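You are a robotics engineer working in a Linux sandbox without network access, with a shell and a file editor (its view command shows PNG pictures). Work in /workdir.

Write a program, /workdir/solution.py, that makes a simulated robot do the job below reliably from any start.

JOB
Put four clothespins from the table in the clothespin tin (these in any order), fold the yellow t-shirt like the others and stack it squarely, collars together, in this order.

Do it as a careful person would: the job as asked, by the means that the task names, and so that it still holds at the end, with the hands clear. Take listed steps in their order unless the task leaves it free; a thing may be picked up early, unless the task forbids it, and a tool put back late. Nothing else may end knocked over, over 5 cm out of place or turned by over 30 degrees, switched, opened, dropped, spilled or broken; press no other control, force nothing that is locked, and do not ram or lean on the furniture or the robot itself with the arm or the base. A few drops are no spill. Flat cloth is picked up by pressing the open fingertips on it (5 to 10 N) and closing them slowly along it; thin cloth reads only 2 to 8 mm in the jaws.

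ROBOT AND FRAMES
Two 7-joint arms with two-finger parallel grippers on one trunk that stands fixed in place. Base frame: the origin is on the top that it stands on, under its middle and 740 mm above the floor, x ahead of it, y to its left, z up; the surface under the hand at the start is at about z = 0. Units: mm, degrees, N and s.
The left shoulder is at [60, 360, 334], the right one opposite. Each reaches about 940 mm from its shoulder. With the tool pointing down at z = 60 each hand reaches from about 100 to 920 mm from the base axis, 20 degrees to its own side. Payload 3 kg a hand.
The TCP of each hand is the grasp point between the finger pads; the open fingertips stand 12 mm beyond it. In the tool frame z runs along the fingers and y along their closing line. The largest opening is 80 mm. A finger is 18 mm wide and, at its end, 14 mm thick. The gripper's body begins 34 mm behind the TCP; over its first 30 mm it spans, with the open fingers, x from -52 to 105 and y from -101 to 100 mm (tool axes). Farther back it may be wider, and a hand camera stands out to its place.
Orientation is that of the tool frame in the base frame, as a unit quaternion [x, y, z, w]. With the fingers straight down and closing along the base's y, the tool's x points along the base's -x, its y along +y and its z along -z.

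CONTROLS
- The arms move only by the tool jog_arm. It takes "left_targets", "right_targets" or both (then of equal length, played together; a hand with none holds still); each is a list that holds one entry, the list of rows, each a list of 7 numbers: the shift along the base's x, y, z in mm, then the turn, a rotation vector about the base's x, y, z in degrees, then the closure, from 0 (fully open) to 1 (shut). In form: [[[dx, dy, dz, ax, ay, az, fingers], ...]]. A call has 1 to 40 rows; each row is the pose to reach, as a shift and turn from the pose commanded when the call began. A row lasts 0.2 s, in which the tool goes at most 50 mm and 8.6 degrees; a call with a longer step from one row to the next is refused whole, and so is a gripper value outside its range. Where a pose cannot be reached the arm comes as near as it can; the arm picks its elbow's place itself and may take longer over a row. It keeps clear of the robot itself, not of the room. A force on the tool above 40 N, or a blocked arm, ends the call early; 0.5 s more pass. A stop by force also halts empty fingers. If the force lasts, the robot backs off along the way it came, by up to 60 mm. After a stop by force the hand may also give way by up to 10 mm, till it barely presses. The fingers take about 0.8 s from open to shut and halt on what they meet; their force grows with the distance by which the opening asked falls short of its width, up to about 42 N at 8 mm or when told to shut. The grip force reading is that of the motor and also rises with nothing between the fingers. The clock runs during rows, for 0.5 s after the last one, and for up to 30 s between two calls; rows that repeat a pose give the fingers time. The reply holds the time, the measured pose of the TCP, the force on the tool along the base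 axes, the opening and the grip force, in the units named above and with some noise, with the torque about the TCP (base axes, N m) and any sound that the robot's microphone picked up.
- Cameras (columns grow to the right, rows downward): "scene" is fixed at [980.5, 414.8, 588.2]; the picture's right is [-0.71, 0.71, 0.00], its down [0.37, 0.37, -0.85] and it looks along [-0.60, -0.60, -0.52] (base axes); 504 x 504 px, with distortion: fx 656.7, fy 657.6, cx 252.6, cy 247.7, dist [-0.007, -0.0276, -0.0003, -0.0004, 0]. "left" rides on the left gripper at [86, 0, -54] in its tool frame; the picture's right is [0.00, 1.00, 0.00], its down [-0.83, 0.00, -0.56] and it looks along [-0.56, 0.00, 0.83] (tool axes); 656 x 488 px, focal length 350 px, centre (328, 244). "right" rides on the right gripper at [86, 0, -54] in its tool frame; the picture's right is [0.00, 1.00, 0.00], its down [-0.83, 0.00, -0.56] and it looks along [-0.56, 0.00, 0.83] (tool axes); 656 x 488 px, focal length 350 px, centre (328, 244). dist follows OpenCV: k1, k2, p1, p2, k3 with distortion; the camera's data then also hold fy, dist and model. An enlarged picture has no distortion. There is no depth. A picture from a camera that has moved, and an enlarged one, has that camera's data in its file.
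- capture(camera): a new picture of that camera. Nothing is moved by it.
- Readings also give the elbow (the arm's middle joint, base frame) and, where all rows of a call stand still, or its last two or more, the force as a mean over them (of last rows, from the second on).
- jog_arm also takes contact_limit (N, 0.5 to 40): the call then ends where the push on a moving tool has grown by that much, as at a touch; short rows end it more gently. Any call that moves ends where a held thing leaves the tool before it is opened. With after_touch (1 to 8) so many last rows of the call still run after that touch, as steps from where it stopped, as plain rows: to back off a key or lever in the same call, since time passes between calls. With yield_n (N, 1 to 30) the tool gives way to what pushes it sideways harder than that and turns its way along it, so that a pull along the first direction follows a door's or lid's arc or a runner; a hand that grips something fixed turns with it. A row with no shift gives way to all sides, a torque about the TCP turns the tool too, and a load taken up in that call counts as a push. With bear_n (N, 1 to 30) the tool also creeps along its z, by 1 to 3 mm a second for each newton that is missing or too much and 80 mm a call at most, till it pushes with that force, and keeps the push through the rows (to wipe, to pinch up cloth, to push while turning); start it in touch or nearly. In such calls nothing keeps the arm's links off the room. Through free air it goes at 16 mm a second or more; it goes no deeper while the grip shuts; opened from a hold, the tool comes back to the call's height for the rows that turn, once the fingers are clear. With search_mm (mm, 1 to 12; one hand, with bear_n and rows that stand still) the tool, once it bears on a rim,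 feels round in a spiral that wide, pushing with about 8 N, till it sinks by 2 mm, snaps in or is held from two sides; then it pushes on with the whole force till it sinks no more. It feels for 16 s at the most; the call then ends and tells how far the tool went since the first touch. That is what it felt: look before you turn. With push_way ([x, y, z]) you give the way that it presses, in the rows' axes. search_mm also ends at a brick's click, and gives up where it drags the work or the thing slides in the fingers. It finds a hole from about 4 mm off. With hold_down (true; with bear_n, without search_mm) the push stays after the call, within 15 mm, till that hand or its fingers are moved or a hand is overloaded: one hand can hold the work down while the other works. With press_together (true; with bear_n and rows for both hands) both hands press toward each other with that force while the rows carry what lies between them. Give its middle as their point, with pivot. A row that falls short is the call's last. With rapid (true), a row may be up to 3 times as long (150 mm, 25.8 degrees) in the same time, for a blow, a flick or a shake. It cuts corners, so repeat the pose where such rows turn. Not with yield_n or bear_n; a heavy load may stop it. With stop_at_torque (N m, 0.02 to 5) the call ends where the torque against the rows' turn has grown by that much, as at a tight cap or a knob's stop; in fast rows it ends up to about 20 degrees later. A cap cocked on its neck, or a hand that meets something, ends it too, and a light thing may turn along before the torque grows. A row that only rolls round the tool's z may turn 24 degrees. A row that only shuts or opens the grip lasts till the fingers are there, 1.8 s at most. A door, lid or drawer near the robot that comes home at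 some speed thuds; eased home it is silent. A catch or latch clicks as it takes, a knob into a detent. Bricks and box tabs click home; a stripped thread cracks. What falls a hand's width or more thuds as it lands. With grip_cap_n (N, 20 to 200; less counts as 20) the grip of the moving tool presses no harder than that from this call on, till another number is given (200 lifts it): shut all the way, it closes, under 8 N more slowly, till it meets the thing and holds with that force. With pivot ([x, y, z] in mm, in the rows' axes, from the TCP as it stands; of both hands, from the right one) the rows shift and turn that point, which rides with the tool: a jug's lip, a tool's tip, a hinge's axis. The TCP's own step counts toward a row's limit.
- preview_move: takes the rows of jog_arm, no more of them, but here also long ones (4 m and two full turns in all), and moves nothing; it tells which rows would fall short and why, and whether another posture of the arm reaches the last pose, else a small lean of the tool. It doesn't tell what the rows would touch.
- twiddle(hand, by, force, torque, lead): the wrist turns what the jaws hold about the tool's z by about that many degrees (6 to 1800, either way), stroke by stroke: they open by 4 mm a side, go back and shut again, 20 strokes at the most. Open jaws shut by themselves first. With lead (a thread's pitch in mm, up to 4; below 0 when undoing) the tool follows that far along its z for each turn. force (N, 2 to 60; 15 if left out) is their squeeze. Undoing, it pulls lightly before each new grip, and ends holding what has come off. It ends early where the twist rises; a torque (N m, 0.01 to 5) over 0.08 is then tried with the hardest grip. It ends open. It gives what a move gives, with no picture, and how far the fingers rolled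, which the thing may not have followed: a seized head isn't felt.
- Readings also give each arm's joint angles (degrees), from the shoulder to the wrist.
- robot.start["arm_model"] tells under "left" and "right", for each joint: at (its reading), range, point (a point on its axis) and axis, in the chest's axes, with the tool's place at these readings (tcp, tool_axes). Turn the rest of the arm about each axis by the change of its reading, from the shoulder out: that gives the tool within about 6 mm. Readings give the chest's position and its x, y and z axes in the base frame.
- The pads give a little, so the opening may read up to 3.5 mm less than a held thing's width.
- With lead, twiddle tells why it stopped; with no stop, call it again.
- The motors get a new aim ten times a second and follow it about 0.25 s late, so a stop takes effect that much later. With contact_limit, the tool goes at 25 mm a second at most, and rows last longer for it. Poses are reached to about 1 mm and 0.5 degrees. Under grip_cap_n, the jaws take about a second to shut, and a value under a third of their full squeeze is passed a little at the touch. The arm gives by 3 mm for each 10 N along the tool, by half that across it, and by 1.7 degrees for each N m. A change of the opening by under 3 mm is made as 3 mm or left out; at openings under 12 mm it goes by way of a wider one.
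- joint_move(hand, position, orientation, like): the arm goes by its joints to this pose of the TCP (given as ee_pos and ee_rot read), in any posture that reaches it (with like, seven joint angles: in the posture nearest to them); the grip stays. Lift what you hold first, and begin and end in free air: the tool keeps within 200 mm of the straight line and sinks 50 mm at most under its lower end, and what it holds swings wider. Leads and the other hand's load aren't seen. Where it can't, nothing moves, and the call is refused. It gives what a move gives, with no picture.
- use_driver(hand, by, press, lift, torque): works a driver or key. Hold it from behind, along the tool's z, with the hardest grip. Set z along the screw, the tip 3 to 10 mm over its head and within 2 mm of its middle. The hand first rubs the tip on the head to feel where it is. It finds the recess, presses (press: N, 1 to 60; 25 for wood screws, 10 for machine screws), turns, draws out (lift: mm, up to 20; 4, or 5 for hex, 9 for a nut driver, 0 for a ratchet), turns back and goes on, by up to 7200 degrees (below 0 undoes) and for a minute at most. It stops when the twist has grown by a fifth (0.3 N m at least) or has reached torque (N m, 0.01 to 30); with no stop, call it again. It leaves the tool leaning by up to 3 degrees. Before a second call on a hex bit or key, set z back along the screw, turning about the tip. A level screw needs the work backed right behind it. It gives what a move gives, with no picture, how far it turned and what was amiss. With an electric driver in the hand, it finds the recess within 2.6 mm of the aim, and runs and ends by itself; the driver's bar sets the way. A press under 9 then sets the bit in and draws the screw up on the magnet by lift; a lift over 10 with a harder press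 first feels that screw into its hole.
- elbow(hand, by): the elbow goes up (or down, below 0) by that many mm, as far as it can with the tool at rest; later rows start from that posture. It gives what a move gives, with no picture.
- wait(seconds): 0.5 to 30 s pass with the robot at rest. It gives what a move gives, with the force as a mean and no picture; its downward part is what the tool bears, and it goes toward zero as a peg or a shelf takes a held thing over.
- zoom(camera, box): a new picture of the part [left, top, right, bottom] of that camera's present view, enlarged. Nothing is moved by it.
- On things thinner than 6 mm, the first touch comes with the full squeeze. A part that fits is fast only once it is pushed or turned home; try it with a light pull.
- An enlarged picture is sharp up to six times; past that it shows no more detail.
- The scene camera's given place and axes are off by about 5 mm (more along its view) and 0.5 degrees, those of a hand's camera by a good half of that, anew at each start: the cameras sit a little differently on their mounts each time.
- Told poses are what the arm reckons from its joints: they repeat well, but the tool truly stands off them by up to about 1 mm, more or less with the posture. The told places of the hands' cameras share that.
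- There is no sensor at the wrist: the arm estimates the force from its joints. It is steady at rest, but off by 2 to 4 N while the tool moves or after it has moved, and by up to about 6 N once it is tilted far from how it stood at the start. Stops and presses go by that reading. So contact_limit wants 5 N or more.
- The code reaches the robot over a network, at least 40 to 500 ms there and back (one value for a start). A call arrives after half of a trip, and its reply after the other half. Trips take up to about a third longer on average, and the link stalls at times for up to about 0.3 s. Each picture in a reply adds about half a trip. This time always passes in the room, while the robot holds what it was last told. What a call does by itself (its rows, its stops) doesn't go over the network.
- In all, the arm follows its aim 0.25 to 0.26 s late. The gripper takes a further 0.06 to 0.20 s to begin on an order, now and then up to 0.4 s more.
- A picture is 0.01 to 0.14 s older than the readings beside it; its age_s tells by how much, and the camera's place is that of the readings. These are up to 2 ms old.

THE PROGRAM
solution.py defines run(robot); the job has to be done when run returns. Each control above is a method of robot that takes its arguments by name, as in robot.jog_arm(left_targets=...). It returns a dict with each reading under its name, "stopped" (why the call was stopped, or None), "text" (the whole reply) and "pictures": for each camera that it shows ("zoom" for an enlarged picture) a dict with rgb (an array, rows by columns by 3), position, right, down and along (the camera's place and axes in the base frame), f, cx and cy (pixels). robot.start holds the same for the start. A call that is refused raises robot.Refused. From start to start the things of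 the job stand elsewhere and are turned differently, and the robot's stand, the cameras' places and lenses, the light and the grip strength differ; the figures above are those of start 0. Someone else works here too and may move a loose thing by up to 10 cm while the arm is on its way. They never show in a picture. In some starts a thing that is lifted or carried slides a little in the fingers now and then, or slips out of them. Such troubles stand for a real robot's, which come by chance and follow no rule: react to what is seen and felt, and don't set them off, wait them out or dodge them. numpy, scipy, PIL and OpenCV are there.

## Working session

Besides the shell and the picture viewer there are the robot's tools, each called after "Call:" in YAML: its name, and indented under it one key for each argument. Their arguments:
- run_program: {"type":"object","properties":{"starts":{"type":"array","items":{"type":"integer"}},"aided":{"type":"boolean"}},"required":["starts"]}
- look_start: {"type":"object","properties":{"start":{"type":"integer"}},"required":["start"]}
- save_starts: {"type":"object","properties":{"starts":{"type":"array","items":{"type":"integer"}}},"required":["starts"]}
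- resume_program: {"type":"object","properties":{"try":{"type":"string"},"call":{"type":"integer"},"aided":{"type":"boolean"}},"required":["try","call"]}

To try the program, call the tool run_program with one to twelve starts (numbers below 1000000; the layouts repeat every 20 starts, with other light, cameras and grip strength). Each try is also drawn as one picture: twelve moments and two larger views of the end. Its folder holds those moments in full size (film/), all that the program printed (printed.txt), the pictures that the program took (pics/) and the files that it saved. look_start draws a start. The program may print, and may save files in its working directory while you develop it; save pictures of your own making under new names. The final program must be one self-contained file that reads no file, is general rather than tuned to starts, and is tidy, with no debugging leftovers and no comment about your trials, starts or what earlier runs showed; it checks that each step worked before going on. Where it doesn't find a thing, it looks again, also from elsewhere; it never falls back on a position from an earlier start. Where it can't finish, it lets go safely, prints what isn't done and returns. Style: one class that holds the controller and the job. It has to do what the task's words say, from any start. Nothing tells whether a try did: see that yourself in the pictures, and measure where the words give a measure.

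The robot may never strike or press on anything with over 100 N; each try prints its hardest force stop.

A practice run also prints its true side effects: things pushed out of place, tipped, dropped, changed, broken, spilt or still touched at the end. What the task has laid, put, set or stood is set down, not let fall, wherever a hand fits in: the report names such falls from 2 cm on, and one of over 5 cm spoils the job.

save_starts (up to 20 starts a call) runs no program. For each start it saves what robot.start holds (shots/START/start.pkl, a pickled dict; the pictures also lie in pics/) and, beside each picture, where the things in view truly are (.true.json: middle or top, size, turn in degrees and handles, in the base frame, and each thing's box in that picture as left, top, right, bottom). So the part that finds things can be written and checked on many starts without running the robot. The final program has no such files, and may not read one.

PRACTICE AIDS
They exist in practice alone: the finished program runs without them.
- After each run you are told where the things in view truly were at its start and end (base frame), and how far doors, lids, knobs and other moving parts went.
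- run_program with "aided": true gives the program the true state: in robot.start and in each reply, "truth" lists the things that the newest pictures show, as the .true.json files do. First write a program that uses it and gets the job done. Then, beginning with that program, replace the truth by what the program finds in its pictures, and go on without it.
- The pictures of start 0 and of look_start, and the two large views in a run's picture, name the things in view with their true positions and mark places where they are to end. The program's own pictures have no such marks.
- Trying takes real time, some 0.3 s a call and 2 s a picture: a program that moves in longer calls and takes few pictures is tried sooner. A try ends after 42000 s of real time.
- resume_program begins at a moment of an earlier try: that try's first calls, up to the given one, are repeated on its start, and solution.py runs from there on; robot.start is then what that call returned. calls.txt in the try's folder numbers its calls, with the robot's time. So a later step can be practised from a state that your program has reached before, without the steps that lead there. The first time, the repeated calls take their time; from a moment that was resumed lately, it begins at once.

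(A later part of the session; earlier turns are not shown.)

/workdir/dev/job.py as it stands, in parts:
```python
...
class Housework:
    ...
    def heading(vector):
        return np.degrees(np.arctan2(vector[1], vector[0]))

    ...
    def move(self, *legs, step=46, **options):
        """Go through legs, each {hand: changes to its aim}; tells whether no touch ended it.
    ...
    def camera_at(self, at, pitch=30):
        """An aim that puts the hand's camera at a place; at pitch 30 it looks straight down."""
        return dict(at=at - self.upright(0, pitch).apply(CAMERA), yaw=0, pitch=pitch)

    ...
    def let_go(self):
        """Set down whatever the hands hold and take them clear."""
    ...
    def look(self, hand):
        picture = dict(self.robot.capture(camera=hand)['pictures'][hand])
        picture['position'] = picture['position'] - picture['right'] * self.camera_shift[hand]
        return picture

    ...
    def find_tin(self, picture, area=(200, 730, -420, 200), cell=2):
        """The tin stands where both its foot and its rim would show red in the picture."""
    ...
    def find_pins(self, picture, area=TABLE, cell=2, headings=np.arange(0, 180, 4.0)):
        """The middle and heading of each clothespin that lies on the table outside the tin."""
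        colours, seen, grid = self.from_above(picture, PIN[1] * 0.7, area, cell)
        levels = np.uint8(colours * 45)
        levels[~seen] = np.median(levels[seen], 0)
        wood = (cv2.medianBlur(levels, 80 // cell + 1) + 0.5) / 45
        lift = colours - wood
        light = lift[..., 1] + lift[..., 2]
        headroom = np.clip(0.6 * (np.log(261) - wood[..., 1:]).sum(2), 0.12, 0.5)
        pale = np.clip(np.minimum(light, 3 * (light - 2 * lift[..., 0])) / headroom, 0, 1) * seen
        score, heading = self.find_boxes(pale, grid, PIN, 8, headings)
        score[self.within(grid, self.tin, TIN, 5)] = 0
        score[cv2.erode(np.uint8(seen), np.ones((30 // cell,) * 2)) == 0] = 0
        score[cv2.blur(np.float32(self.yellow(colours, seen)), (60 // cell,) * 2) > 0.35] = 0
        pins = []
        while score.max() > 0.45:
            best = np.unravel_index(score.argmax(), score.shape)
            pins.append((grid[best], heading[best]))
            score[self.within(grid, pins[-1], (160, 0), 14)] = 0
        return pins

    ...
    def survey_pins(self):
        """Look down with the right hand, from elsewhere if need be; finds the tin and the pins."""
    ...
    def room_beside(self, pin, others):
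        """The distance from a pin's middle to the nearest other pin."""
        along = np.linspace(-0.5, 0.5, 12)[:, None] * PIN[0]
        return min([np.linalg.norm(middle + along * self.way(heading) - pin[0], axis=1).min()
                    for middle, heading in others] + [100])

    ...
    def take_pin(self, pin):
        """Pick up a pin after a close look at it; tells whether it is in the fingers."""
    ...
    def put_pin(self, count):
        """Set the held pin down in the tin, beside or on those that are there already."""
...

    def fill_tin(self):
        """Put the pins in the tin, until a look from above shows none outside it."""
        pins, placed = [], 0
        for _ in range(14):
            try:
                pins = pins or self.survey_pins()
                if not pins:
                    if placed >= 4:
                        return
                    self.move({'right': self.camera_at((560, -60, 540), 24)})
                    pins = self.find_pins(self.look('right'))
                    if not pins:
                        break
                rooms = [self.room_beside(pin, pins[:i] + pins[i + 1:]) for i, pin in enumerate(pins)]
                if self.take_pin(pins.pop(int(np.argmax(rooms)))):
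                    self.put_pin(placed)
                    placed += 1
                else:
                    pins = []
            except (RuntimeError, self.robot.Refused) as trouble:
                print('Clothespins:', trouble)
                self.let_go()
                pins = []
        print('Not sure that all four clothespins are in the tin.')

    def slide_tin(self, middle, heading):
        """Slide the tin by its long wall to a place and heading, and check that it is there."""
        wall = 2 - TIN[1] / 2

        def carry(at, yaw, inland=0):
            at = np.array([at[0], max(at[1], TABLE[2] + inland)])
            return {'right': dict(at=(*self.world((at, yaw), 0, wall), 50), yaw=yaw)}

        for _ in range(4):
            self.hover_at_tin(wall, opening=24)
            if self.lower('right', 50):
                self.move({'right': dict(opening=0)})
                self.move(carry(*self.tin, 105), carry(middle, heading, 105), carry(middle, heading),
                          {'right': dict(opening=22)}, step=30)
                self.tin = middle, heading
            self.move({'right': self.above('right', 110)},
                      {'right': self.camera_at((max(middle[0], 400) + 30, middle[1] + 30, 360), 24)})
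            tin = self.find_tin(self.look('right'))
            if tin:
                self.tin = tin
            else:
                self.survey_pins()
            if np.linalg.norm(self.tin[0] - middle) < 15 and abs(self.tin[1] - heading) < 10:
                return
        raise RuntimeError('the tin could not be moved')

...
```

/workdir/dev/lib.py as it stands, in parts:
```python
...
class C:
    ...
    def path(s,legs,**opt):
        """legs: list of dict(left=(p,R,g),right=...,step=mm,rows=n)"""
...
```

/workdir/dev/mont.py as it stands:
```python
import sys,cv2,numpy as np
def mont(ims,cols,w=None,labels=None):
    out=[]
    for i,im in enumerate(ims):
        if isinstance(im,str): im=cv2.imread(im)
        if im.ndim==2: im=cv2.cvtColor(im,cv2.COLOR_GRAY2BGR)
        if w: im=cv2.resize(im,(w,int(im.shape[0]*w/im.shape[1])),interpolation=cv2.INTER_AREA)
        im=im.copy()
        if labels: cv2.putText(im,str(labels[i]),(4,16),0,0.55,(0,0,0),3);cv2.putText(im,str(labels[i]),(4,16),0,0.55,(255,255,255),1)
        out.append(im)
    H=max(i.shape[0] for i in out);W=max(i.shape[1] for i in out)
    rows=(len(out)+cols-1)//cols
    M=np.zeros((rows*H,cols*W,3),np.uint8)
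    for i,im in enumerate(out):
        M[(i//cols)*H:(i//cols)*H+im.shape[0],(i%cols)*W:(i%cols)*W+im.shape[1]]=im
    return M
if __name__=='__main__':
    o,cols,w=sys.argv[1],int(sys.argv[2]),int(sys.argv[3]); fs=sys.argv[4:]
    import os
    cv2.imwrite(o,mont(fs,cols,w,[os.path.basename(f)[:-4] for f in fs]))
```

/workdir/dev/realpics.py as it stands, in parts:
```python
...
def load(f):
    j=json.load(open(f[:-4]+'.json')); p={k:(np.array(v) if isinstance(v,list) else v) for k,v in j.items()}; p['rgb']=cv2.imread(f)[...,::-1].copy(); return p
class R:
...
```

```bash
cd /workdir; cat dev/tail.py dev/exp3.py dev/exp4.py dev/runfake.py; wc -l dev/*.py
```

```text
# ======================= development tail =======================
import time, sys
np.set_printoptions(precision=0, suppress=True, linewidth=220)


class Logged:
    def __init__(s, r, quiet=False):
        s.r = r; s.start = r.start; s.Refused = r.Refused; s.n = 0; s.truth = s.old = None; s.quiet = quiet; s.t0 = time.time()

    def __getattr__(s, name):
        def call(**kw):
            t = time.time(); out = getattr(s.r, name)(**kw); s.n += 1
            f = sys._getframe(1); who = []
            while f and len(who) < 2:
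                if f.f_code.co_name not in ('jog', 'move', 'look', 'call', 'lower'): who.append(f.f_code.co_name)
                f = f.f_back
            line = f"#{s.n} {who[0]} {name} real{time.time()-t:.0f} "
            for o in out.get('truth', []):
                if o['name'] == 'yellow t-shirt':
                    s.truth = o
                    if name == 'capture': line += f"own {np.array(o['own_corners']).astype(int).tolist()} neck {o['neck']} open {o['lies_open']} " + str({k: v for k, v in o.items() if k not in ('own_corners', 'neck', 'lies_open', 'name', 'box')}) if o != s.old else ''
                    s.old = o
            if 'clock' in out:
                hs = [h for h in SIDE if h + '_targets' in kw or kw.get('hand') == h]
                line += f"t={out['clock']} " + (f"{len(kw[hs[0]+'_targets'][0])}r " if name == 'jog_arm' else '') + str({k: v for k, v in kw.items() if 'targets' not in k} or '')
                for h in hs: line += f" {h[0].upper()}{np.array(out[h+'_ee_pos'])} w{out[h+'_grip_width']} F{np.array(out[h+'_wrist_force'])} j{np.array(out[h+'_joint angles'])}"
                line += ' ' + str(out['stopped'] or '') + ' ' + ' | '.join(l for l in out['text'].split('\n') if l and not l.startswith(('left_', 'right_', 'clock', 'chest', 'left joints', 'right joints')))[:140]
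            if not s.quiet: print(line, flush=True)
            return out
        return call


class Exp(Housework):
    def run(self, pins=True):
        global PILE_PARK
        PILE_PARK = 385
        try:
            self.fill_tin(); home = self.tin; print('home', home)
            self.slide_tin(TIN_PARK, 0); print('parked', self.tin)
            self.withdraw(*SIDE)
            self.now = self.robot.joint_move(hand='right', position=self.now['right_ee_pos'], orientation=self.now['right_ee_rot'], like=list(REST_JOINTS))
            self.look_at_pile(); first = self.pile; goal = self.pile_park(); print('pile', first, 'goal', goal)
            self.push_pile(*goal); self.look_at_pile(); print('pile', self.pile)
            self.push_pile(*first); self.look_at_pile(); print('pile', self.pile)
            self.withdraw('left')
            self.slide_tin(*home); print('back', self.tin)
            self.withdraw(*SIDE)
        except Exception:
            import traceback; traceback.print_exc(file=sys.stdout)


def run(robot):
    Exp(Logged(robot)).run()


class Exp(Housework):
    def run(self, pins=True):
        import pickle, os
        self.tin = (TIN_PARK, 0)
        try:
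            self.open_up(self.overview()[0])
        except RuntimeError as e:
            print('TROUBLE', e); self.let_go()
        cloth, up = self.overview(); r = self.robot.r
        os.makedirs('/tmp/open', exist_ok=True)
        pickle.dump(dict(cloth=cloth, up=up, truth=self.robot.truth, x=r.c.x, pic=r.pics[-1][1]), open(f'/tmp/open/{r.seed}.pkl', 'wb'))
import sys,io,contextlib,traceback,pickle;sys.path.insert(0,'/workdir/dev')
import cv2; cv2.setNumThreads(1)
from fake import *
from mont import mont
from multiprocessing import Pool
src=''.join(open(f'/workdir/dev/{f}.py').read() for f in ('job','tail',sys.argv[1]))
open('/tmp/fakesol.py','w').write(src); G={}; exec(compile(src,'/tmp/fakesol.py','exec'),G)
pins=len(sys.argv)>3
def job(seed):
    r=Fake(seed,pins=pins); o=io.StringIO()
    with contextlib.redirect_stdout(o):
        try: G['Exp'](G['Logged'](r)).run(pins)
        except BaseException: traceback.print_exc(file=o)
    open(f'/tmp/fake{seed}.txt','w').write(o.getvalue()); pickle.dump((r.pics,r.c.x),open(f'/tmp/fake{seed}.pkl','wb'))
    print(f'--- {seed} t={r.t:.0f} cost {r.cost/60:.0f}min\n'+'\n'.join(l for l in o.getvalue().split('\n') if not l.startswith('#')),*[f'{n} {m}' for n,_,m in r.notes],sep='\n',flush=True)
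    return [(f'{seed}:{n}',p[:360,:,::-1]) for n,p in r.pics]
with Pool(2) as p: R=sum(p.map(job,eval(sys.argv[2]),1),[])
cv2.imwrite('/tmp/a.png',mont([p for n,p in R],6,320,[n for n,p in R]))
    24 dev/act.py
    26 dev/arm.py
   275 dev/cloth.py
     7 dev/exp0.py
   102 dev/exp1.py
   137 dev/exp2.py
    23 dev/exp3.py
    13 dev/exp4.py
   148 dev/fake.py
   132 dev/jit.py
   797 dev/job.py
   527 dev/job_v1.py
    95 dev/lib.py
    20 dev/mont.py
     5 dev/realpics.py
    18 dev/runfake.py
    32 dev/tail.py
  2381 total
```

```bash
cd /workdir; cat dev/fake.py; cat dev/realpics.py
```

```text
import numpy as np,cv2,pickle,json,os
from scipy.spatial.transform import Rotation as Rot
from cloth import *
from arm import arm,gap
from act import Act
H2=('left','right'); CAM=np.array([86.,0,-54]); AX=np.array([[0,1,0],[-.827,0,-.562],[-.562,0,.827]])
def way(a): return np.array([np.cos(np.radians(a)),np.sin(np.radians(a))])
def boxmesh(c,a,sz,z0,z1,col,off=(0,0)):
    u,v=way(a),way(a+90); P=np.array([[*(c+u*(off[0]+i*sz[0]/2)+v*(off[1]+j*sz[1]/2)),z] for z in (z0,z1) for i,j in ((-1,-1),(1,-1),(1,1),(-1,1))])
    T=[[4,5,6],[4,6,7]]+[t for k in range(4) for t in ([k,(k+1)%4,k+4],[(k+1)%4,(k+1)%4+4,k+4])]
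    return P,np.c_[np.array(col)*np.r_[[.8]*4,[1]*4][:,None],np.zeros(8)],np.array(T)
class Fake:
    class Refused(Exception): pass
    def __init__(s,seed,pins=True,heap=True,verbose=False,**par):
        s.rs=rs=np.random.RandomState(seed); s.seed=seed; s.verbose=verbose
        s.a=Act(**{**dict(c=rs.uniform(10,14),mut=rs.uniform(.45,.7),mu=rs.uniform(.35,.5)),**par}); s.c=c=s.a.c
        th=json.load(open(f'/workdir/shots/{seed%20}/pics/000_scene.true.json'))['things']
        for cam in ('left','right'): th+=[t for t in json.load(open(f'/workdir/shots/{seed%20}/pics/000_{cam}.true.json'))['things'] if all(t.get('centre')!=u.get('centre') for u in th)]
        get=lambda n,d:([[np.array(t['centre'][:2]),t['yaw'],0] for t in th if t['name']==n and 'centre' in t] or [d])
        s.pins=get('clothespin',None) if pins else []; s.tin=get('clothespin tin',[np.array([400.,-170]),90,0])[0]; s.pile=get('folded blue t-shirt',[np.array([rs.uniform(485,575),rs.uniform(460,580)]),rs.uniform(62,120),0])[0]; s.pile[1]+=90
        if not pins: s.tin=[np.array([365.,-347]),0,0]
        if heap:
            f=f'/tmp/heaps/{seed}.pkl'
            if not os.path.exists(f):
                a=s.a; r2=np.random.RandomState(seed); a.grab('l',c.x[r2.randint(c.nv)]); a.go(l=[0,0,560],speed=450); a.rest(0.4); a.go(l=[r2.randn()*20,r2.randn()*20,110],speed=300); a.free(); a.rest(0.6)
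                os.makedirs('/tmp/heaps',exist_ok=True); pickle.dump(c.x,open(f,'wb'))
            c.x[:]=pickle.load(open(f,'rb')); c.v[:]=0; c.x[:,:2]+=[495,150]-c.x[:,:2].mean(0)
        st=pickle.load(open(f'/workdir/shots/{seed%20}/start.pkl','rb'))
        s.p={h:np.array(st[h+'_ee_pos']) for h in H2}; s.R={h:Rot.from_quat(st[h+'_ee_rot']) for h in H2}; s.w={h:80. for h in H2}; s.held={h:None for h in H2}
        s.t=0; s.awake=0; s.n=0; s.pics=[]; s.notes=[]; s.film=[]; s.cost=0
        s.start=s.reply(); s.start['pictures']={h:dict(st['pictures'][h]) for h in H2}
        for h in H2: r=s.start['pictures'][h]['rgb'].copy(); r[:,328:]=r[:,328:0:-1]; s.start['pictures'][h]['rgb']=r
    def note(s,m):
        if not s.notes or s.notes[-1][:2]!=(s.n,m.split()[0]): s.notes.append((s.n,m.split()[0],m)); s.verbose and print('   !!',s.n,m)
    def reply(s,stopped=None):
        r=dict(stopped=stopped,text='',clock=round(s.t,1),pictures={})
        for h in H2:
            r.update({h+'_ee_pos':s.p[h].tolist(),h+'_ee_rot':s.R[h].as_quat().tolist(),h+'_grip_width':s.w[h],h+'_wrist_force':[0,0,0],h+'_grip_force':0,h+'_joint angles':[0]*7,h+'_elbow':arm(h,s.p[h][None],s.R[h].as_matrix()[None])[2]['E'][0].tolist()})
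        return r
    def local(s,o,p): return np.array([(p[:2]-o[0])@way(o[1]),(p[:2]-o[0])@way(o[1]+90)])
    def yaw(s,h): x=-s.R[h].as_matrix()[:,0]; return np.degrees(np.arctan2(x[1],x[0]))
    def grip(s,h,w):
        p=s.p[h]; c=s.c
        if s.held[h] is not None:
            if w>s.w[h]+3:
                if s.held[h][0]=='cloth': c.w[s.held[h][1]]=1; s.awake=0.7
                elif s.held[h][0]=='pin': s.held[h][1][2]=4 if abs(s.local(s.tin,p)[1])<35 else 0
                s.held[h]=None; s.w[h]=w
            return
        if w<s.w[h]:
            for o in s.pins:
                if w<16 and p[2]<26 and o[2]==0 and (abs(s.local(o,p))<(45,8)).all(): s.held[h]=('pin',o,s.local(o,p)*[1,0],o[1]-s.yaw(h)); s.w[h]=15; return
            l=s.local(s.tin,p)
            if w<3 and p[2]<58 and abs(l[0])<65 and abs(abs(l[1])-41)<10: s.held[h]=('tin',s.tin,l,s.tin[1]-s.yaw(h)); s.w[h]=1; return
            if w<6<=s.w[h]:
                L=s.R[h].inv().apply(c.x[:,:3]-p); i=np.nonzero((np.hypot(L[:,0]/12,L[:,1]/16)<1)&(L[:,2]<16)&(c.w>0))[0]
                if len(i): s.held[h]=('cloth',i,L[i]); c.w[i]=0; s.w[h]=2.5; return
        s.w[h]=w
    def advance(s,goal,dur=0.2):
        c=s.c; n=int(round(dur*100)); act=[h for h in H2 if s.held[h] and s.held[h][0]=='cloth']
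        if act: s.awake=max(s.awake,dur)
        if s.awake>0:
            c.boxes([((340,185),0,(780,1190),0),(s.pile[0],s.pile[1],(229,189),42),(s.tin[0],s.tin[1],(150,85),50)])
            for h in act:
                p,R=goal.get(h,(s.p[h],s.R[h])); _,i,L=s.held[h]; c.v[i,:3]=(R.apply(L)+p-c.x[i,:3])/dur
            for k in range(n): c.step()
            s.awake-=dur; s.cost+=dur*20
            if s.awake<=0 and not act: c.v[:]=0
        else: s.cost+=dur*7
        for h,(p,R) in goal.items():
            p0,y0=s.p[h],s.yaw(h)
            s.p[h],s.R[h]=p,R; k=s.held[h]
            if h=='left' and p[2]<25 and s.w[h]>70 and (abs(s.local(s.pile,p))<(126,106)).all():
                o=s.pile; old=[o[0].copy(),o[1]]; d=-way(s.yaw(h)); o[1]+=(s.yaw(h)-y0+180)%360-180; l=s.local(o,p); j=int(abs(d@way(o[1]))<.7)
                o[0]=o[0]+d*((126,106)[j]-abs(l[j])); m=(np.linalg.norm(c.x[:,:2]-old[0],axis=1)<180)&(c.x[:,2]>30); q=c.x[m,:2]-old[0]
                c.x[m,:2]=o[0]+np.outer(q@way(old[1]),way(o[1]))+np.outer(q@way(old[1]+90),way(o[1]+90))
            if k and k[0]=='tin': ins=[(q,s.local(s.tin,q[0]),q[1]-s.tin[1]) for q in s.pins if q[2]==4]
            if k and k[0]!='cloth':
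                o=k[1]; o[1]=s.yaw(h)+k[3]; o[0]=p[:2]-k[2][0]*way(o[1])-k[2][1]*way(o[1]+90)
                if k[0]=='pin': o[2]=p[2]-16
                else:
                    for q,l,a in ins: q[0]=o[0]+l[0]*way(o[1])+l[1]*way(o[1]+90); q[1]=o[1]+a
        s.t+=dur
        if goal:
            M={h:arm(h,s.p[h][None],s.R[h].as_matrix()[None]) for h in H2}; g=gap(M['left'][0],M['right'][0])[0]
            if g<30: s.note(f'gap {g:.0f} {s.p["left"].round()} {s.p["right"].round()}')
            for h in goal:
                if M[h][1][0]<0: s.note(f'slack {h} {M[h][1][0]:.0f} {s.p[h].round()} '+str({k:round(float(v[0])) for k,v in M[h][2].items() if k!='E'}))
                X=s.R[h].apply([[x,y,-34] for x,y in [(-52,0),(105,0),(105,25),(105,-25),(60,0)]+[(x,y) for x in (-32,32) for y in (-100,-60,0,60,100)]]+[[x,y*(s.w[h]/2+12),12] for x in (-9,9) for y in (-1,1)])+s.p[h]
                for q in X:
                    if q[2]<-3 and q[0]<730: s.note(f'table {h} {q.round()}')
                    if q[2]<42 and s.w[h]<70 and (abs(s.local(s.pile,q))<(117,97)).all(): s.note(f'pile {h} {q.round()}')
                for q in (X[:-4] if s.p[h][2]>20 and (abs(s.local(s.tin,s.p[h]))<(75,50)).all() else X):
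                    if q[2]<52 and (abs(s.local(s.tin,q))<(78,46)).all(): s.note(f'tin {h} {q.round()}')
    def taut(s):
        if all(s.held[h] and s.held[h][0]=='cloth' for h in H2):
            A,B=(s.c.UV[s.held[h][1],:2] for h in H2); return np.linalg.norm(A[:,None]-B,axis=-1).min()+22
        return 1e9
    def jog_arm(s,left_targets=None,right_targets=None,contact_limit=None,bear_n=None,rapid=False,**o):
        s.n+=1; T={h:np.array(t[0]) for h,t in zip(H2,(left_targets,right_targets)) if t is not None}; k=3 if rapid else 1
        for t in T.values():
            assert t.shape[1]==7 and 1<=len(t)<=40 and len(t)==len(next(iter(T.values()))); f=np.vstack([np.zeros(7),t]); r=Rot.from_rotvec(f[:,3:6],degrees=True)
            if np.linalg.norm(np.diff(f[:,:3],axis=0),axis=1).max()>50*k or np.degrees((r[1:]*r[:-1].inv()).magnitude()).max()>8.6*k or t[:,6].min()<0 or t[:,6].max()>1: raise s.Refused('step')
        if bear_n:
            def low(h): return 12+42*(abs(s.local(s.pile,s.p[h]))<(115,95)).all()+1.0*(np.linalg.norm(s.c.x[:,:2]-s.p[h][:2],axis=1)<12).sum()/2
            s.advance({h:(np.r_[s.p[h][:2],low(h)],s.R[h]) for h in T},0.4)
        base={h:(s.p[h],s.R[h]) for h in T}; stop=None
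        for i in range(len(next(iter(T.values())))):
            g={h:(base[h][0]+t[i,:3],Rot.from_rotvec(t[i,3:6],degrees=True)*base[h][1]) for h,t in T.items()}
            if contact_limit:
                p0=dict(s.p); n=int(max(np.linalg.norm(g[h][0]-p0[h]) for h in T)/5)+1
                for j in range(1,n+1):
                    s.advance({h:(p0[h]+(g[h][0]-p0[h])*j/n,g[h][1]) for h in T})
                    if np.linalg.norm(s.p['left']-s.p['right'])>s.taut()+10 and len(T)==2: stop='touch'
                    if s.held['right'] and s.held['right'][0]=='pin' and s.p['right'][2]<min(22+14*sum(q[2]==4 for q in s.pins),50) and g['right'][0][2]<p0['right'][2]: stop='touch'
                    if stop: break
                if stop: break
            else:
                still=all(np.linalg.norm(g[h][0]-s.p[h])<1e-6 for h in T)
                if still:
                    for h,t in T.items(): s.grip(h,80*(1-t[i,6]))
                s.advance(g,0.7 if still else 0.2)
                if np.linalg.norm(s.p['left']-s.p['right'])>s.taut()+30: s.note(f'overstretch {np.linalg.norm(s.p["left"]-s.p["right"])-s.taut():.0f}')
            for h,t in T.items(): s.grip(h,80*(1-t[i,6]))
        s.advance({},0.7); return s.reply(stop)
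    def elbow(s,hand,by): return s.reply()
    def joint_move(s,**k): return s.reply()
    def wait(s,seconds): s.advance({},seconds); return s.reply()
    def render(s,cam,W=656,H=488):
        c=s.c; ms=[cloth_mesh(c,cam['position'])]
        g=np.array([[x,y,0] for x in np.linspace(-50,730,27) for y in np.linspace(-410,780,38)]); T=[[i*38+j,i*38+j+1,i*38+38+j+d] if d else [i*38+j,i*38+39+j,i*38+38+j] for i in range(26) for j in range(37) for d in (0,1)]
        ms.append((g,np.c_[np.array([190,145,108])*(1+.04*np.sin(g[:,:1]*.7)),0*g[:,0]],np.array(T)))
        ms+=[boxmesh(o[0],o[1],(106,16),o[2],o[2]+16,(240,228,190)) for o in s.pins]
        t=s.tin; red=(200,65,55); ms+=[boxmesh(t[0],t[1],(146,81),0,4,red)]+[boxmesh(t[0],t[1],(150,3),0,50,red,(0,k*41)) for k in (1,-1)]+[boxmesh(t[0],t[1],(3,85),0,50,red,(k*73.5,0)) for k in (1,-1)]
        o=s.pile; ms+=[boxmesh(o[0]-6,o[1],(215,189),0,21,(70,110,70),(-7,0)),boxmesh(o[0],o[1],(215,189),21,42,(80,120,165),(-7,0)),*[boxmesh(o[0],o[1],(14,14),21,42,(80,120,165),(107,k)) for k in (54,-54)],boxmesh(o[0],o[1],(6,80),42,43,(55,85,120),(70,0))]
        zb,out,idb=draw(cam,ms,W,H); im=out[...,:3].copy(); im[idb<0]=(120,110,95); m=(idb>=0)&(idb<len(c.T))
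        d=np.where(m,1/np.maximum(zb,1e-6),0); db=cv2.GaussianBlur(d,(0,0),4)/np.maximum(cv2.GaussianBlur(m.astype(f32),(0,0),4),1e-3)
        im[m]=shirt_colour(out[m][:,:2],c.panel[idb[m]]==1)*out[m][:,2:3]*np.clip(1-(d-db)[m]*0.06,0.4,1)[:,None]
        return np.clip(im+s.rs.randn(H,W,3)*2,0,255).astype(np.uint8)
    def truth(s):
        c=s.c; P=lambda u,v:c.x[c.near(u,v),:3].astype(float).round().tolist()
        return [dict(name='yellow t-shirt',own_corners=[P(-158,0),P(158,0),P(243,313),P(-243,313)],neck=P(0,408),lies_open=0)]
    def capture(s,camera):
        if camera=='scene': return dict(pictures={})
        s.n+=1; s.advance({},0.4); R=s.R[camera]; A=R.apply(AX)
        cam=dict(position=s.p[camera]+R.apply(CAM),right=A[0],down=A[1],along=A[2],f=350.,cx=328.,cy=244.); cam['rgb']=s.render(cam); s.pics.append((s.n,cam['rgb']))
        return dict(pictures={camera:cam},truth=s.truth(),text='',stopped=None)
    def zoom(s,camera,box): return dict(pictures={'zoom':None})
import sys,json,glob,pickle,cv2,numpy as np;sys.path.insert(0,'/workdir/dev')
def load(f):
    j=json.load(open(f[:-4]+'.json')); p={k:(np.array(v) if isinstance(v,list) else v) for k,v in j.items()}; p['rgb']=cv2.imread(f)[...,::-1].copy(); return p
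class R:
    def __init__(s,k=0): s.start=pickle.load(open(f'/workdir/shots/{k}/start.pkl','rb'))
```

```bash
cd /workdir; rm -f /tmp/a.png; python3 dev/mont.py /tmp/a.png 2 656 runs/009_start44/pics/002_right.png runs/009_start44/pics/005_right.png runs/009_start44/pics/010_right.png runs/009_start44/pics/017_right.png
```

```text
(no output)
```

View /tmp/a.png

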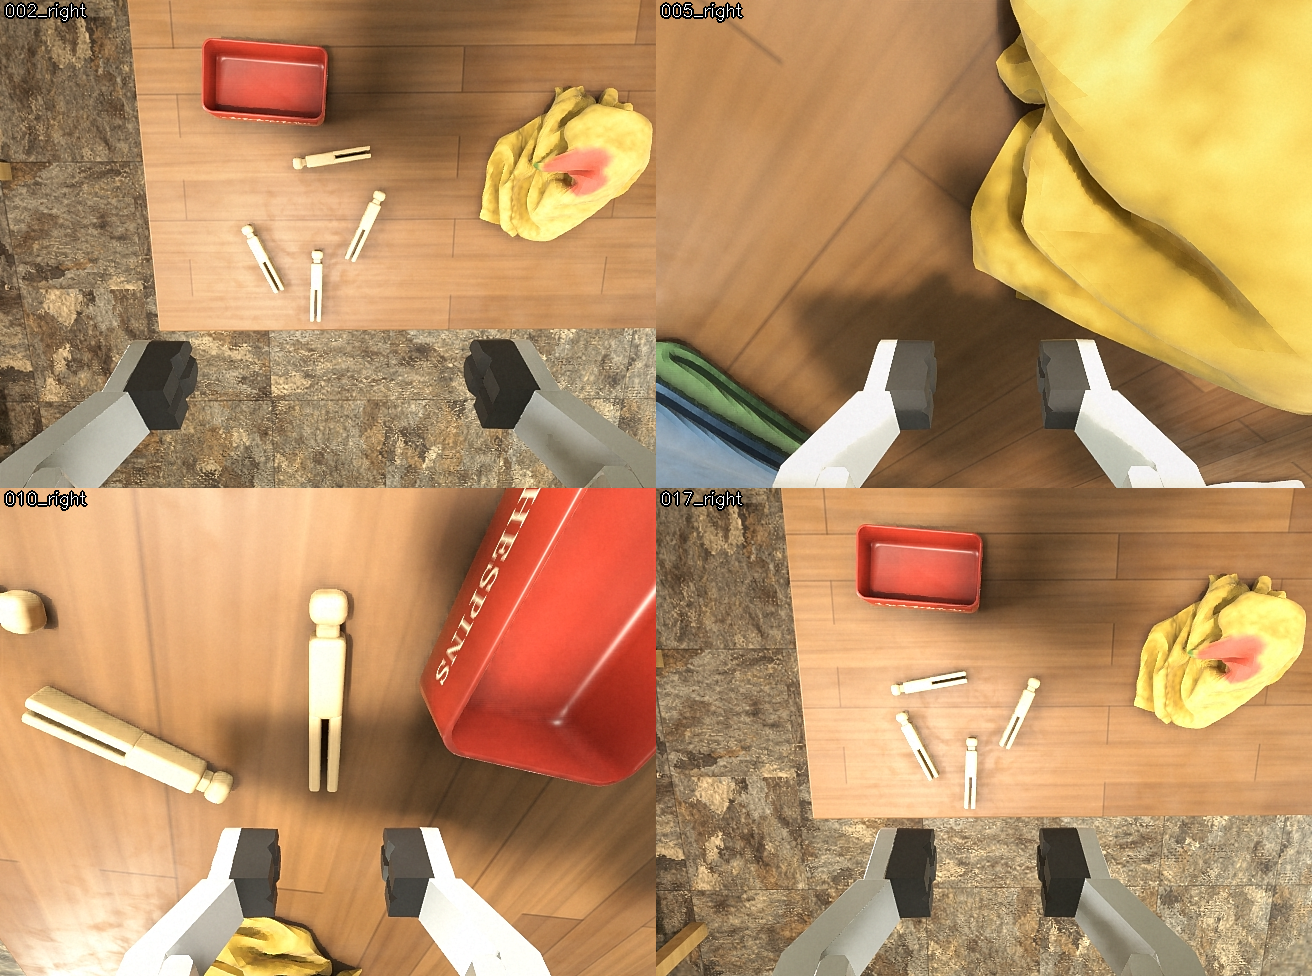

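```bash
cd /workdir; cat > /tmp/p5.py <<'EOF'
import sys;sys.path.insert(0,'/workdir/dev')
from realpics import *
import job,re
src=open('/workdir/dev/job.py').read().replace("pins.append((grid[best], heading[best]))","pins.append((grid[best], heading[best], round(float(score.max()),2)))").replace("while score.max() > 0.45","while score.max() > 0.3")
G={};exec(src,G)
for d in sorted(glob.glob('runs/00[789]_*')):
    k=int(d.split('start')[1]); h=G['Housework'](R(k%20)); p=load(d+'/pics/002_right.png'); h.tin=h.find_tin(p)
    print(d,[(int(a[0]),int(a[1]),s) for a,_,s in h.find_pins(p)])
EOF
python3 /tmp/p5.py
```

```text
runs/007_start24 [(572, -102, 0.82), (478, -148, 0.77), (660, -172, 0.77), (620, -248, 0.71), (590, 100, 0.31)]
runs/007_start25 [(662, -164, 0.81), (656, -120, 0.8), (512, -144, 0.76), (652, -222, 0.74)]
runs/007_start26 [(556, -58, 0.79), (502, -168, 0.76), (642, -180, 0.74), (662, -226, 0.7)]
runs/007_start27 [(574, -54, 0.83), (540, -204, 0.73), (652, -162, 0.71), (628, -218, 0.66)]
runs/007_start28 [(576, -94, 0.81), (620, -160, 0.79), (650, -220, 0.76), (520, -224, 0.75)]
runs/007_start29 [(576, -64, 0.8), (536, -162, 0.74), (654, -162, 0.69), (666, -244, 0.69)]
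runs/007_start30 [(646, -64, 0.77), (532, -126, 0.75), (640, -164, 0.72), (628, -232, 0.66)]
runs/007_start31 [(670, -166, 0.81), (652, -78, 0.8), (538, -118, 0.77), (634, -232, 0.73)]
runs/007_start32 [(612, -78, 0.83), (626, -162, 0.8), (528, -230, 0.76), (660, -216, 0.74)]
runs/007_start33 [(554, -66, 0.78), (654, -178, 0.69), (530, -222, 0.69), (622, -218, 0.65)]
runs/007_start35 [(546, -82, 0.79), (630, -152, 0.75), (532, -178, 0.73), (632, -214, 0.7)]
runs/007_start38 [(664, -184, 0.83), (636, -90, 0.82), (562, -198, 0.77), (654, -232, 0.73)]
runs/008_start0 [(464, -128, 0.76), (632, -198, 0.76), (652, -134, 0.76), (634, -242, 0.71)]
runs/008_start1 [(602, -68, 0.81), (602, -208, 0.77), (504, -246, 0.75), (634, -246, 0.72)]
runs/008_start3 [(508, -200, 0.78), (644, -150, 0.75), (628, -198, 0.72), (640, -244, 0.7)]
runs/008_start5 [(506, -144, 0.8), (658, -166, 0.77), (652, -122, 0.77), (648, -224, 0.73)]
runs/009_start41 [(606, -64, 0.81), (608, -206, 0.78), (506, -246, 0.75), (640, -246, 0.72)]
runs/009_start42 [(610, -94, 0.77), (526, -184, 0.76), (644, -172, 0.75), (662, -242, 0.71), (490, 68, 0.34)]
runs/009_start44 [(570, -98, 0.79), (478, -146, 0.77), (660, -168, 0.74), (618, -246, 0.69), (518, 248, 0.46), (576, 172, 0.37), (586, 104, 0.31)]
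runs/009_start46 [(556, -62, 0.8), (502, -172, 0.77), (642, -184, 0.76), (662, -232, 0.73)]
runs/009_start47 [(578, -54, 0.83), (654, -158, 0.77), (630, -214, 0.75), (540, -186, 0.63)]
runs/009_start53 [(552, -66, 0.78), (654, -178, 0.72), (530, -224, 0.7), (622, -218, 0.68), (520, 246, 0.43), (578, 170, 0.36)]
```

```bash
cd /workdir; grep -h "put_pin" runs/009_start4[1267]/printed.txt runs/009_start53/printed.txt | grep contact | cut -c1-110; grep -L xxxx runs/009_*/printed.txt | xargs grep -v "^#" | cut -c1-200
```

```text
#11 put_pin jog_arm real13 t=16.7 1r {'contact_limit': 12} R[ 393. -157.   35.] w15.4 F[ 1. -2.  3.] j[ 13.  1
#21 put_pin jog_arm real16 t=28.6 1r {'contact_limit': 12} R[ 378. -156.   38.] w15.4 F[0. 0. 1.] j[ 10.  17. 
#31 put_pin jog_arm real14 t=43.6 1r {'contact_limit': 12} R[ 396. -155.   40.] w15.4 F[ 0. -1.  2.] j[  5.  1
#41 put_pin jog_arm real10 t=57.3 1r {'contact_limit': 12} R[ 381. -156.   48.] w15.4 F[1. 0. 1.] j[  2.  15. 
#11 put_pin jog_arm real21 t=19.5 1r {'contact_limit': 12} R[ 410. -217.   35.] w15.5 F[-1. -2.  1.] j[  6.  1
#21 put_pin jog_arm real17 t=37.8 1r {'contact_limit': 12} R[ 396. -216.   36.] w15.5 F[-2. -2. -1.] j[  4.  1
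#31 put_pin jog_arm real17 t=53.1 1r {'contact_limit': 12} R[ 412. -218.   40.] w15.5 F[-2. -1.  2.] j[ -4.  1
#41 put_pin jog_arm real14 t=70.6 1r {'contact_limit': 12} R[ 397. -217.   49.] w15.5 F[-1. -2.  3.] j[ -9.  1
#11 put_pin jog_arm real17 t=15.3 1r {'contact_limit': 12} R[ 394. -230.   36.] w15.6 F[-0.  1.  1.] j[  8.  1
#21 put_pin jog_arm real18 t=32.6 1r {'contact_limit': 12} R[ 380. -239.   36.] w15.6 F[-0.  0.  3.] j[ 13.  1
#31 put_pin jog_arm real12 t=49.3 1r {'contact_limit': 12} R[ 392. -232.   41.] w15.6 F[-3. -0.  1.] j[  5.  1
#41 put_pin jog_arm real11 t=65.2 1r {'contact_limit': 12} R[ 377. -241.   49.] w15.6 F[-0.  0.  0.] j[ -3.  1
#11 put_pin jog_arm real11 t=16.4 1r {'contact_limit': 12} R[ 443. -187.   35.] w15.5 F[-2. -0.  1.] j[  3.  2
#21 put_pin jog_arm real14 t=30.9 1r {'contact_limit': 12} R[ 427. -184.   35.] w15.5 F[ 0.  1. -0.] j[  5.  2
#31 put_pin jog_arm real13 t=45.0 1r {'contact_limit': 12} R[ 442. -187.   41.] w15.5 F[-2.  0.  4.] j[  1.  2
#41 put_pin jog_arm real10 t=57.1 1r {'contact_limit': 12} R[ 423. -183.   50.] w15.5 F[ 0. -0.  0.] j[ -4.  1
#11 put_pin jog_arm real18 t=21.9 1r {'contact_limit': 12} R[ 448. -245.   35.] w15.5 F[ 1. -1.  0.] j[ -2.  1
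#21 put_pin jog_arm real17 t=40.3 1r {'contact_limit': 12} R[ 430. -246.   36.] w15.5 F[-1.  0. -1.] j[ -1.  1
#31 put_pin jog_arm real16 t=58.7 1r {'contact_limit': 12} R[ 445. -244.   40.] w15.5 F[-0.  1.  0.] j[ -5.  1
#41 put_pin jog_arm real17 t=74.6 1r {'contact_limit': 12} R[ 427. -247.   49.] w15.5 F[-1.  1.  1.] j[ -8.  1
runs/009_start41/printed.txt:home (array([ 388., -158.]), np.float64(94.0))
runs/009_start41/printed.txt:parked (array([ 366., -346.]), np.float64(0.0))
runs/009_start41/printed.txt:pile (array([494., 526.]), np.float64(208.1416015625)) goal (array([508., 385.]), np.float64(163.1416015625))
runs/009_start41/printed.txt:pile (array([515., 391.]), np.float64(166.26373291015625))
runs/009_start41/printed.txt:pile (array([500., 530.]), np.float64(206.56505012512207))
runs/009_start41/printed.txt:back (array([ 388., -158.]), np.float64(94.0))
runs/009_start42/printed.txt:home (array([ 406., -218.]), np.float64(87.0))
runs/009_start42/printed.txt:parked (array([ 366., -344.]), np.float64(0.0))
runs/009_start42/printed.txt:pile (array([563., 457.]), np.float64(193.49573421478271)) goal (array([551., 385.]), np.float64(148.49573421478271))
runs/009_start42/printed.txt:pile (array([551., 393.]), np.float64(158.19859313964844))
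runs/009_start42/printed.txt:pile (array([564., 467.]), np.float64(192.09475708007812))
runs/009_start42/printed.txt:back (array([ 408., -222.]), np.float64(87.0))
runs/009_start44/printed.txt:Not sure that all four clothespins are in the tin.
runs/009_start44/printed.txt:home (array([ 386., -228.]), np.float64(86.0))
runs/009_start44/printed.txt:parked (array([ 364., -346.]), np.float64(1.0))
runs/009_start44/printed.txt:pile (array([553., 576.]), np.float64(159.44395446777344)) goal (array([451., 385.]), np.float64(144.44395446777344))
runs/009_start44/printed.txt:pile (array([464., 382.]), np.float64(148.62699127197266))
runs/009_start44/printed.txt:pile (array([559., 577.]), np.float64(160.25315856933594))
runs/009_start44/printed.txt:back (array([ 382., -226.]), np.float64(87.0))
runs/009_start46/printed.txt:home (array([ 378., -238.]), np.float64(123.0))
runs/009_start46/printed.txt:parked (array([ 364., -342.]), np.float64(0.0))
runs/009_start46/printed.txt:pile (array([515., 529.]), np.float64(210.96375465393066)) goal (array([537., 385.]), np.float64(165.96375465393066))
runs/009_start46/printed.txt:pile (array([546., 387.]), np.float64(169.87532806396484))
runs/009_start46/printed.txt:pile (array([522., 533.]), np.float64(208.61045837402344))
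runs/009_start46/printed.txt:back (array([ 374., -238.]), np.float64(124.0))
runs/009_start47/printed.txt:home (array([ 436., -190.]), np.float64(80.0))
runs/009_start47/printed.txt:parked (array([ 360., -344.]), np.float64(0.0))
runs/009_start47/printed.txt:pile (array([530., 593.]), np.float64(191.30993270874023)) goal (array([488., 385.]), np.float64(146.30993270874023))
runs/009_start47/printed.txt:pile (array([496., 387.]), np.float64(150.6422462463379))
runs/009_start47/printed.txt:pile (array([535., 596.]), np.float64(190.30484676361084))
runs/009_start47/printed.txt:back (array([ 438., -194.]), np.float64(80.0))
runs/009_start53/printed.txt:home (array([ 436., -244.]), np.float64(96.0))
runs/009_start53/printed.txt:parked (array([ 366., -340.]), np.float64(0.0))
runs/009_start53/printed.txt:pile (array([486., 523.]), np.float64(154.72228240966797)) goal (array([417., 385.]), np.float64(151.72228240966797))
runs/009_start53/printed.txt:pile (array([426., 386.]), np.float64(154.4861297607422))
runs/009_start53/printed.txt:pile (array([489., 523.]), np.float64(153.43495178222656))
runs/009_start53/printed.txt:back (array([ 434., -246.]), np.float64(96.0))
```

```bash
cd /workdir; python3 - <<'EOF'
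import re
s=open('dev/job.py').read()
s=s.replace("while score.max() > 0.45:","while score.max() > 0.5:")
old=s[s.index("    def fill_tin(self):"):s.index("    def slide_tin(self")]
new='''    def fill_tin(self):
        """Put the pins in the tin, until a look from above shows none outside it."""
        pins, missed, placed = [], [], 0
        for _ in range(14):
            try:
                pins = pins or self.survey_pins()
                if not pins and placed < 4:
                    self.move({'right': self.camera_at((560, -60, 540), 24)})
                    pins = self.find_pins(self.look('right'))
                misses = [sum(np.linalg.norm(pin[0] - at) < 15 for at in missed) for pin in pins]
                if min(misses, default=3) > 2:
                    break
                ease = [self.room_beside(pin, pins[:i] + pins[i + 1:]) - 100 * misses[i]
                        for i, pin in enumerate(pins)]
                pin = pins.pop(int(np.argmax(ease)))
                if self.take_pin(pin):
                    self.put_pin(placed)
                    placed += 1
                else:
                    missed.append(pin[0])
                    pins = []
            except (RuntimeError, self.robot.Refused) as trouble:
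                print('Clothespins:', trouble)
                self.let_go()
                pins = []
        if placed < 4 or pins:
            print('Not done: not all four clothespins were seen to go into the tin.')

'''
s=s.replace(old,new)
open('dev/job.py','w').write(s)
EOF
ls /tmp/open | wc -l; pgrep -f runfake; cat > /tmp/d1.py <<'EOF'
import sys;sys.path.insert(0,'/workdir/dev')
from realpics import *
from mont import mont
ims=[];names=[]
for k in range(44):
    try: d=pickle.load(open(f'/tmp/open/{k}.pkl','rb'))
    except Exception: continue
    ims.append(d['pic'][:350,60:600,::-1].copy());names.append(str(k))
cv2.imwrite('/tmp/a.png',mont(ims,7,280,names))
EOF
rm -f /tmp/a.png; python3 /tmp/d1.py; grep -h TROUBLE /tmp/fake*.txt
```

```text
39
4435
4437
4438
TROUBLE the ends of the shirt were not found
```

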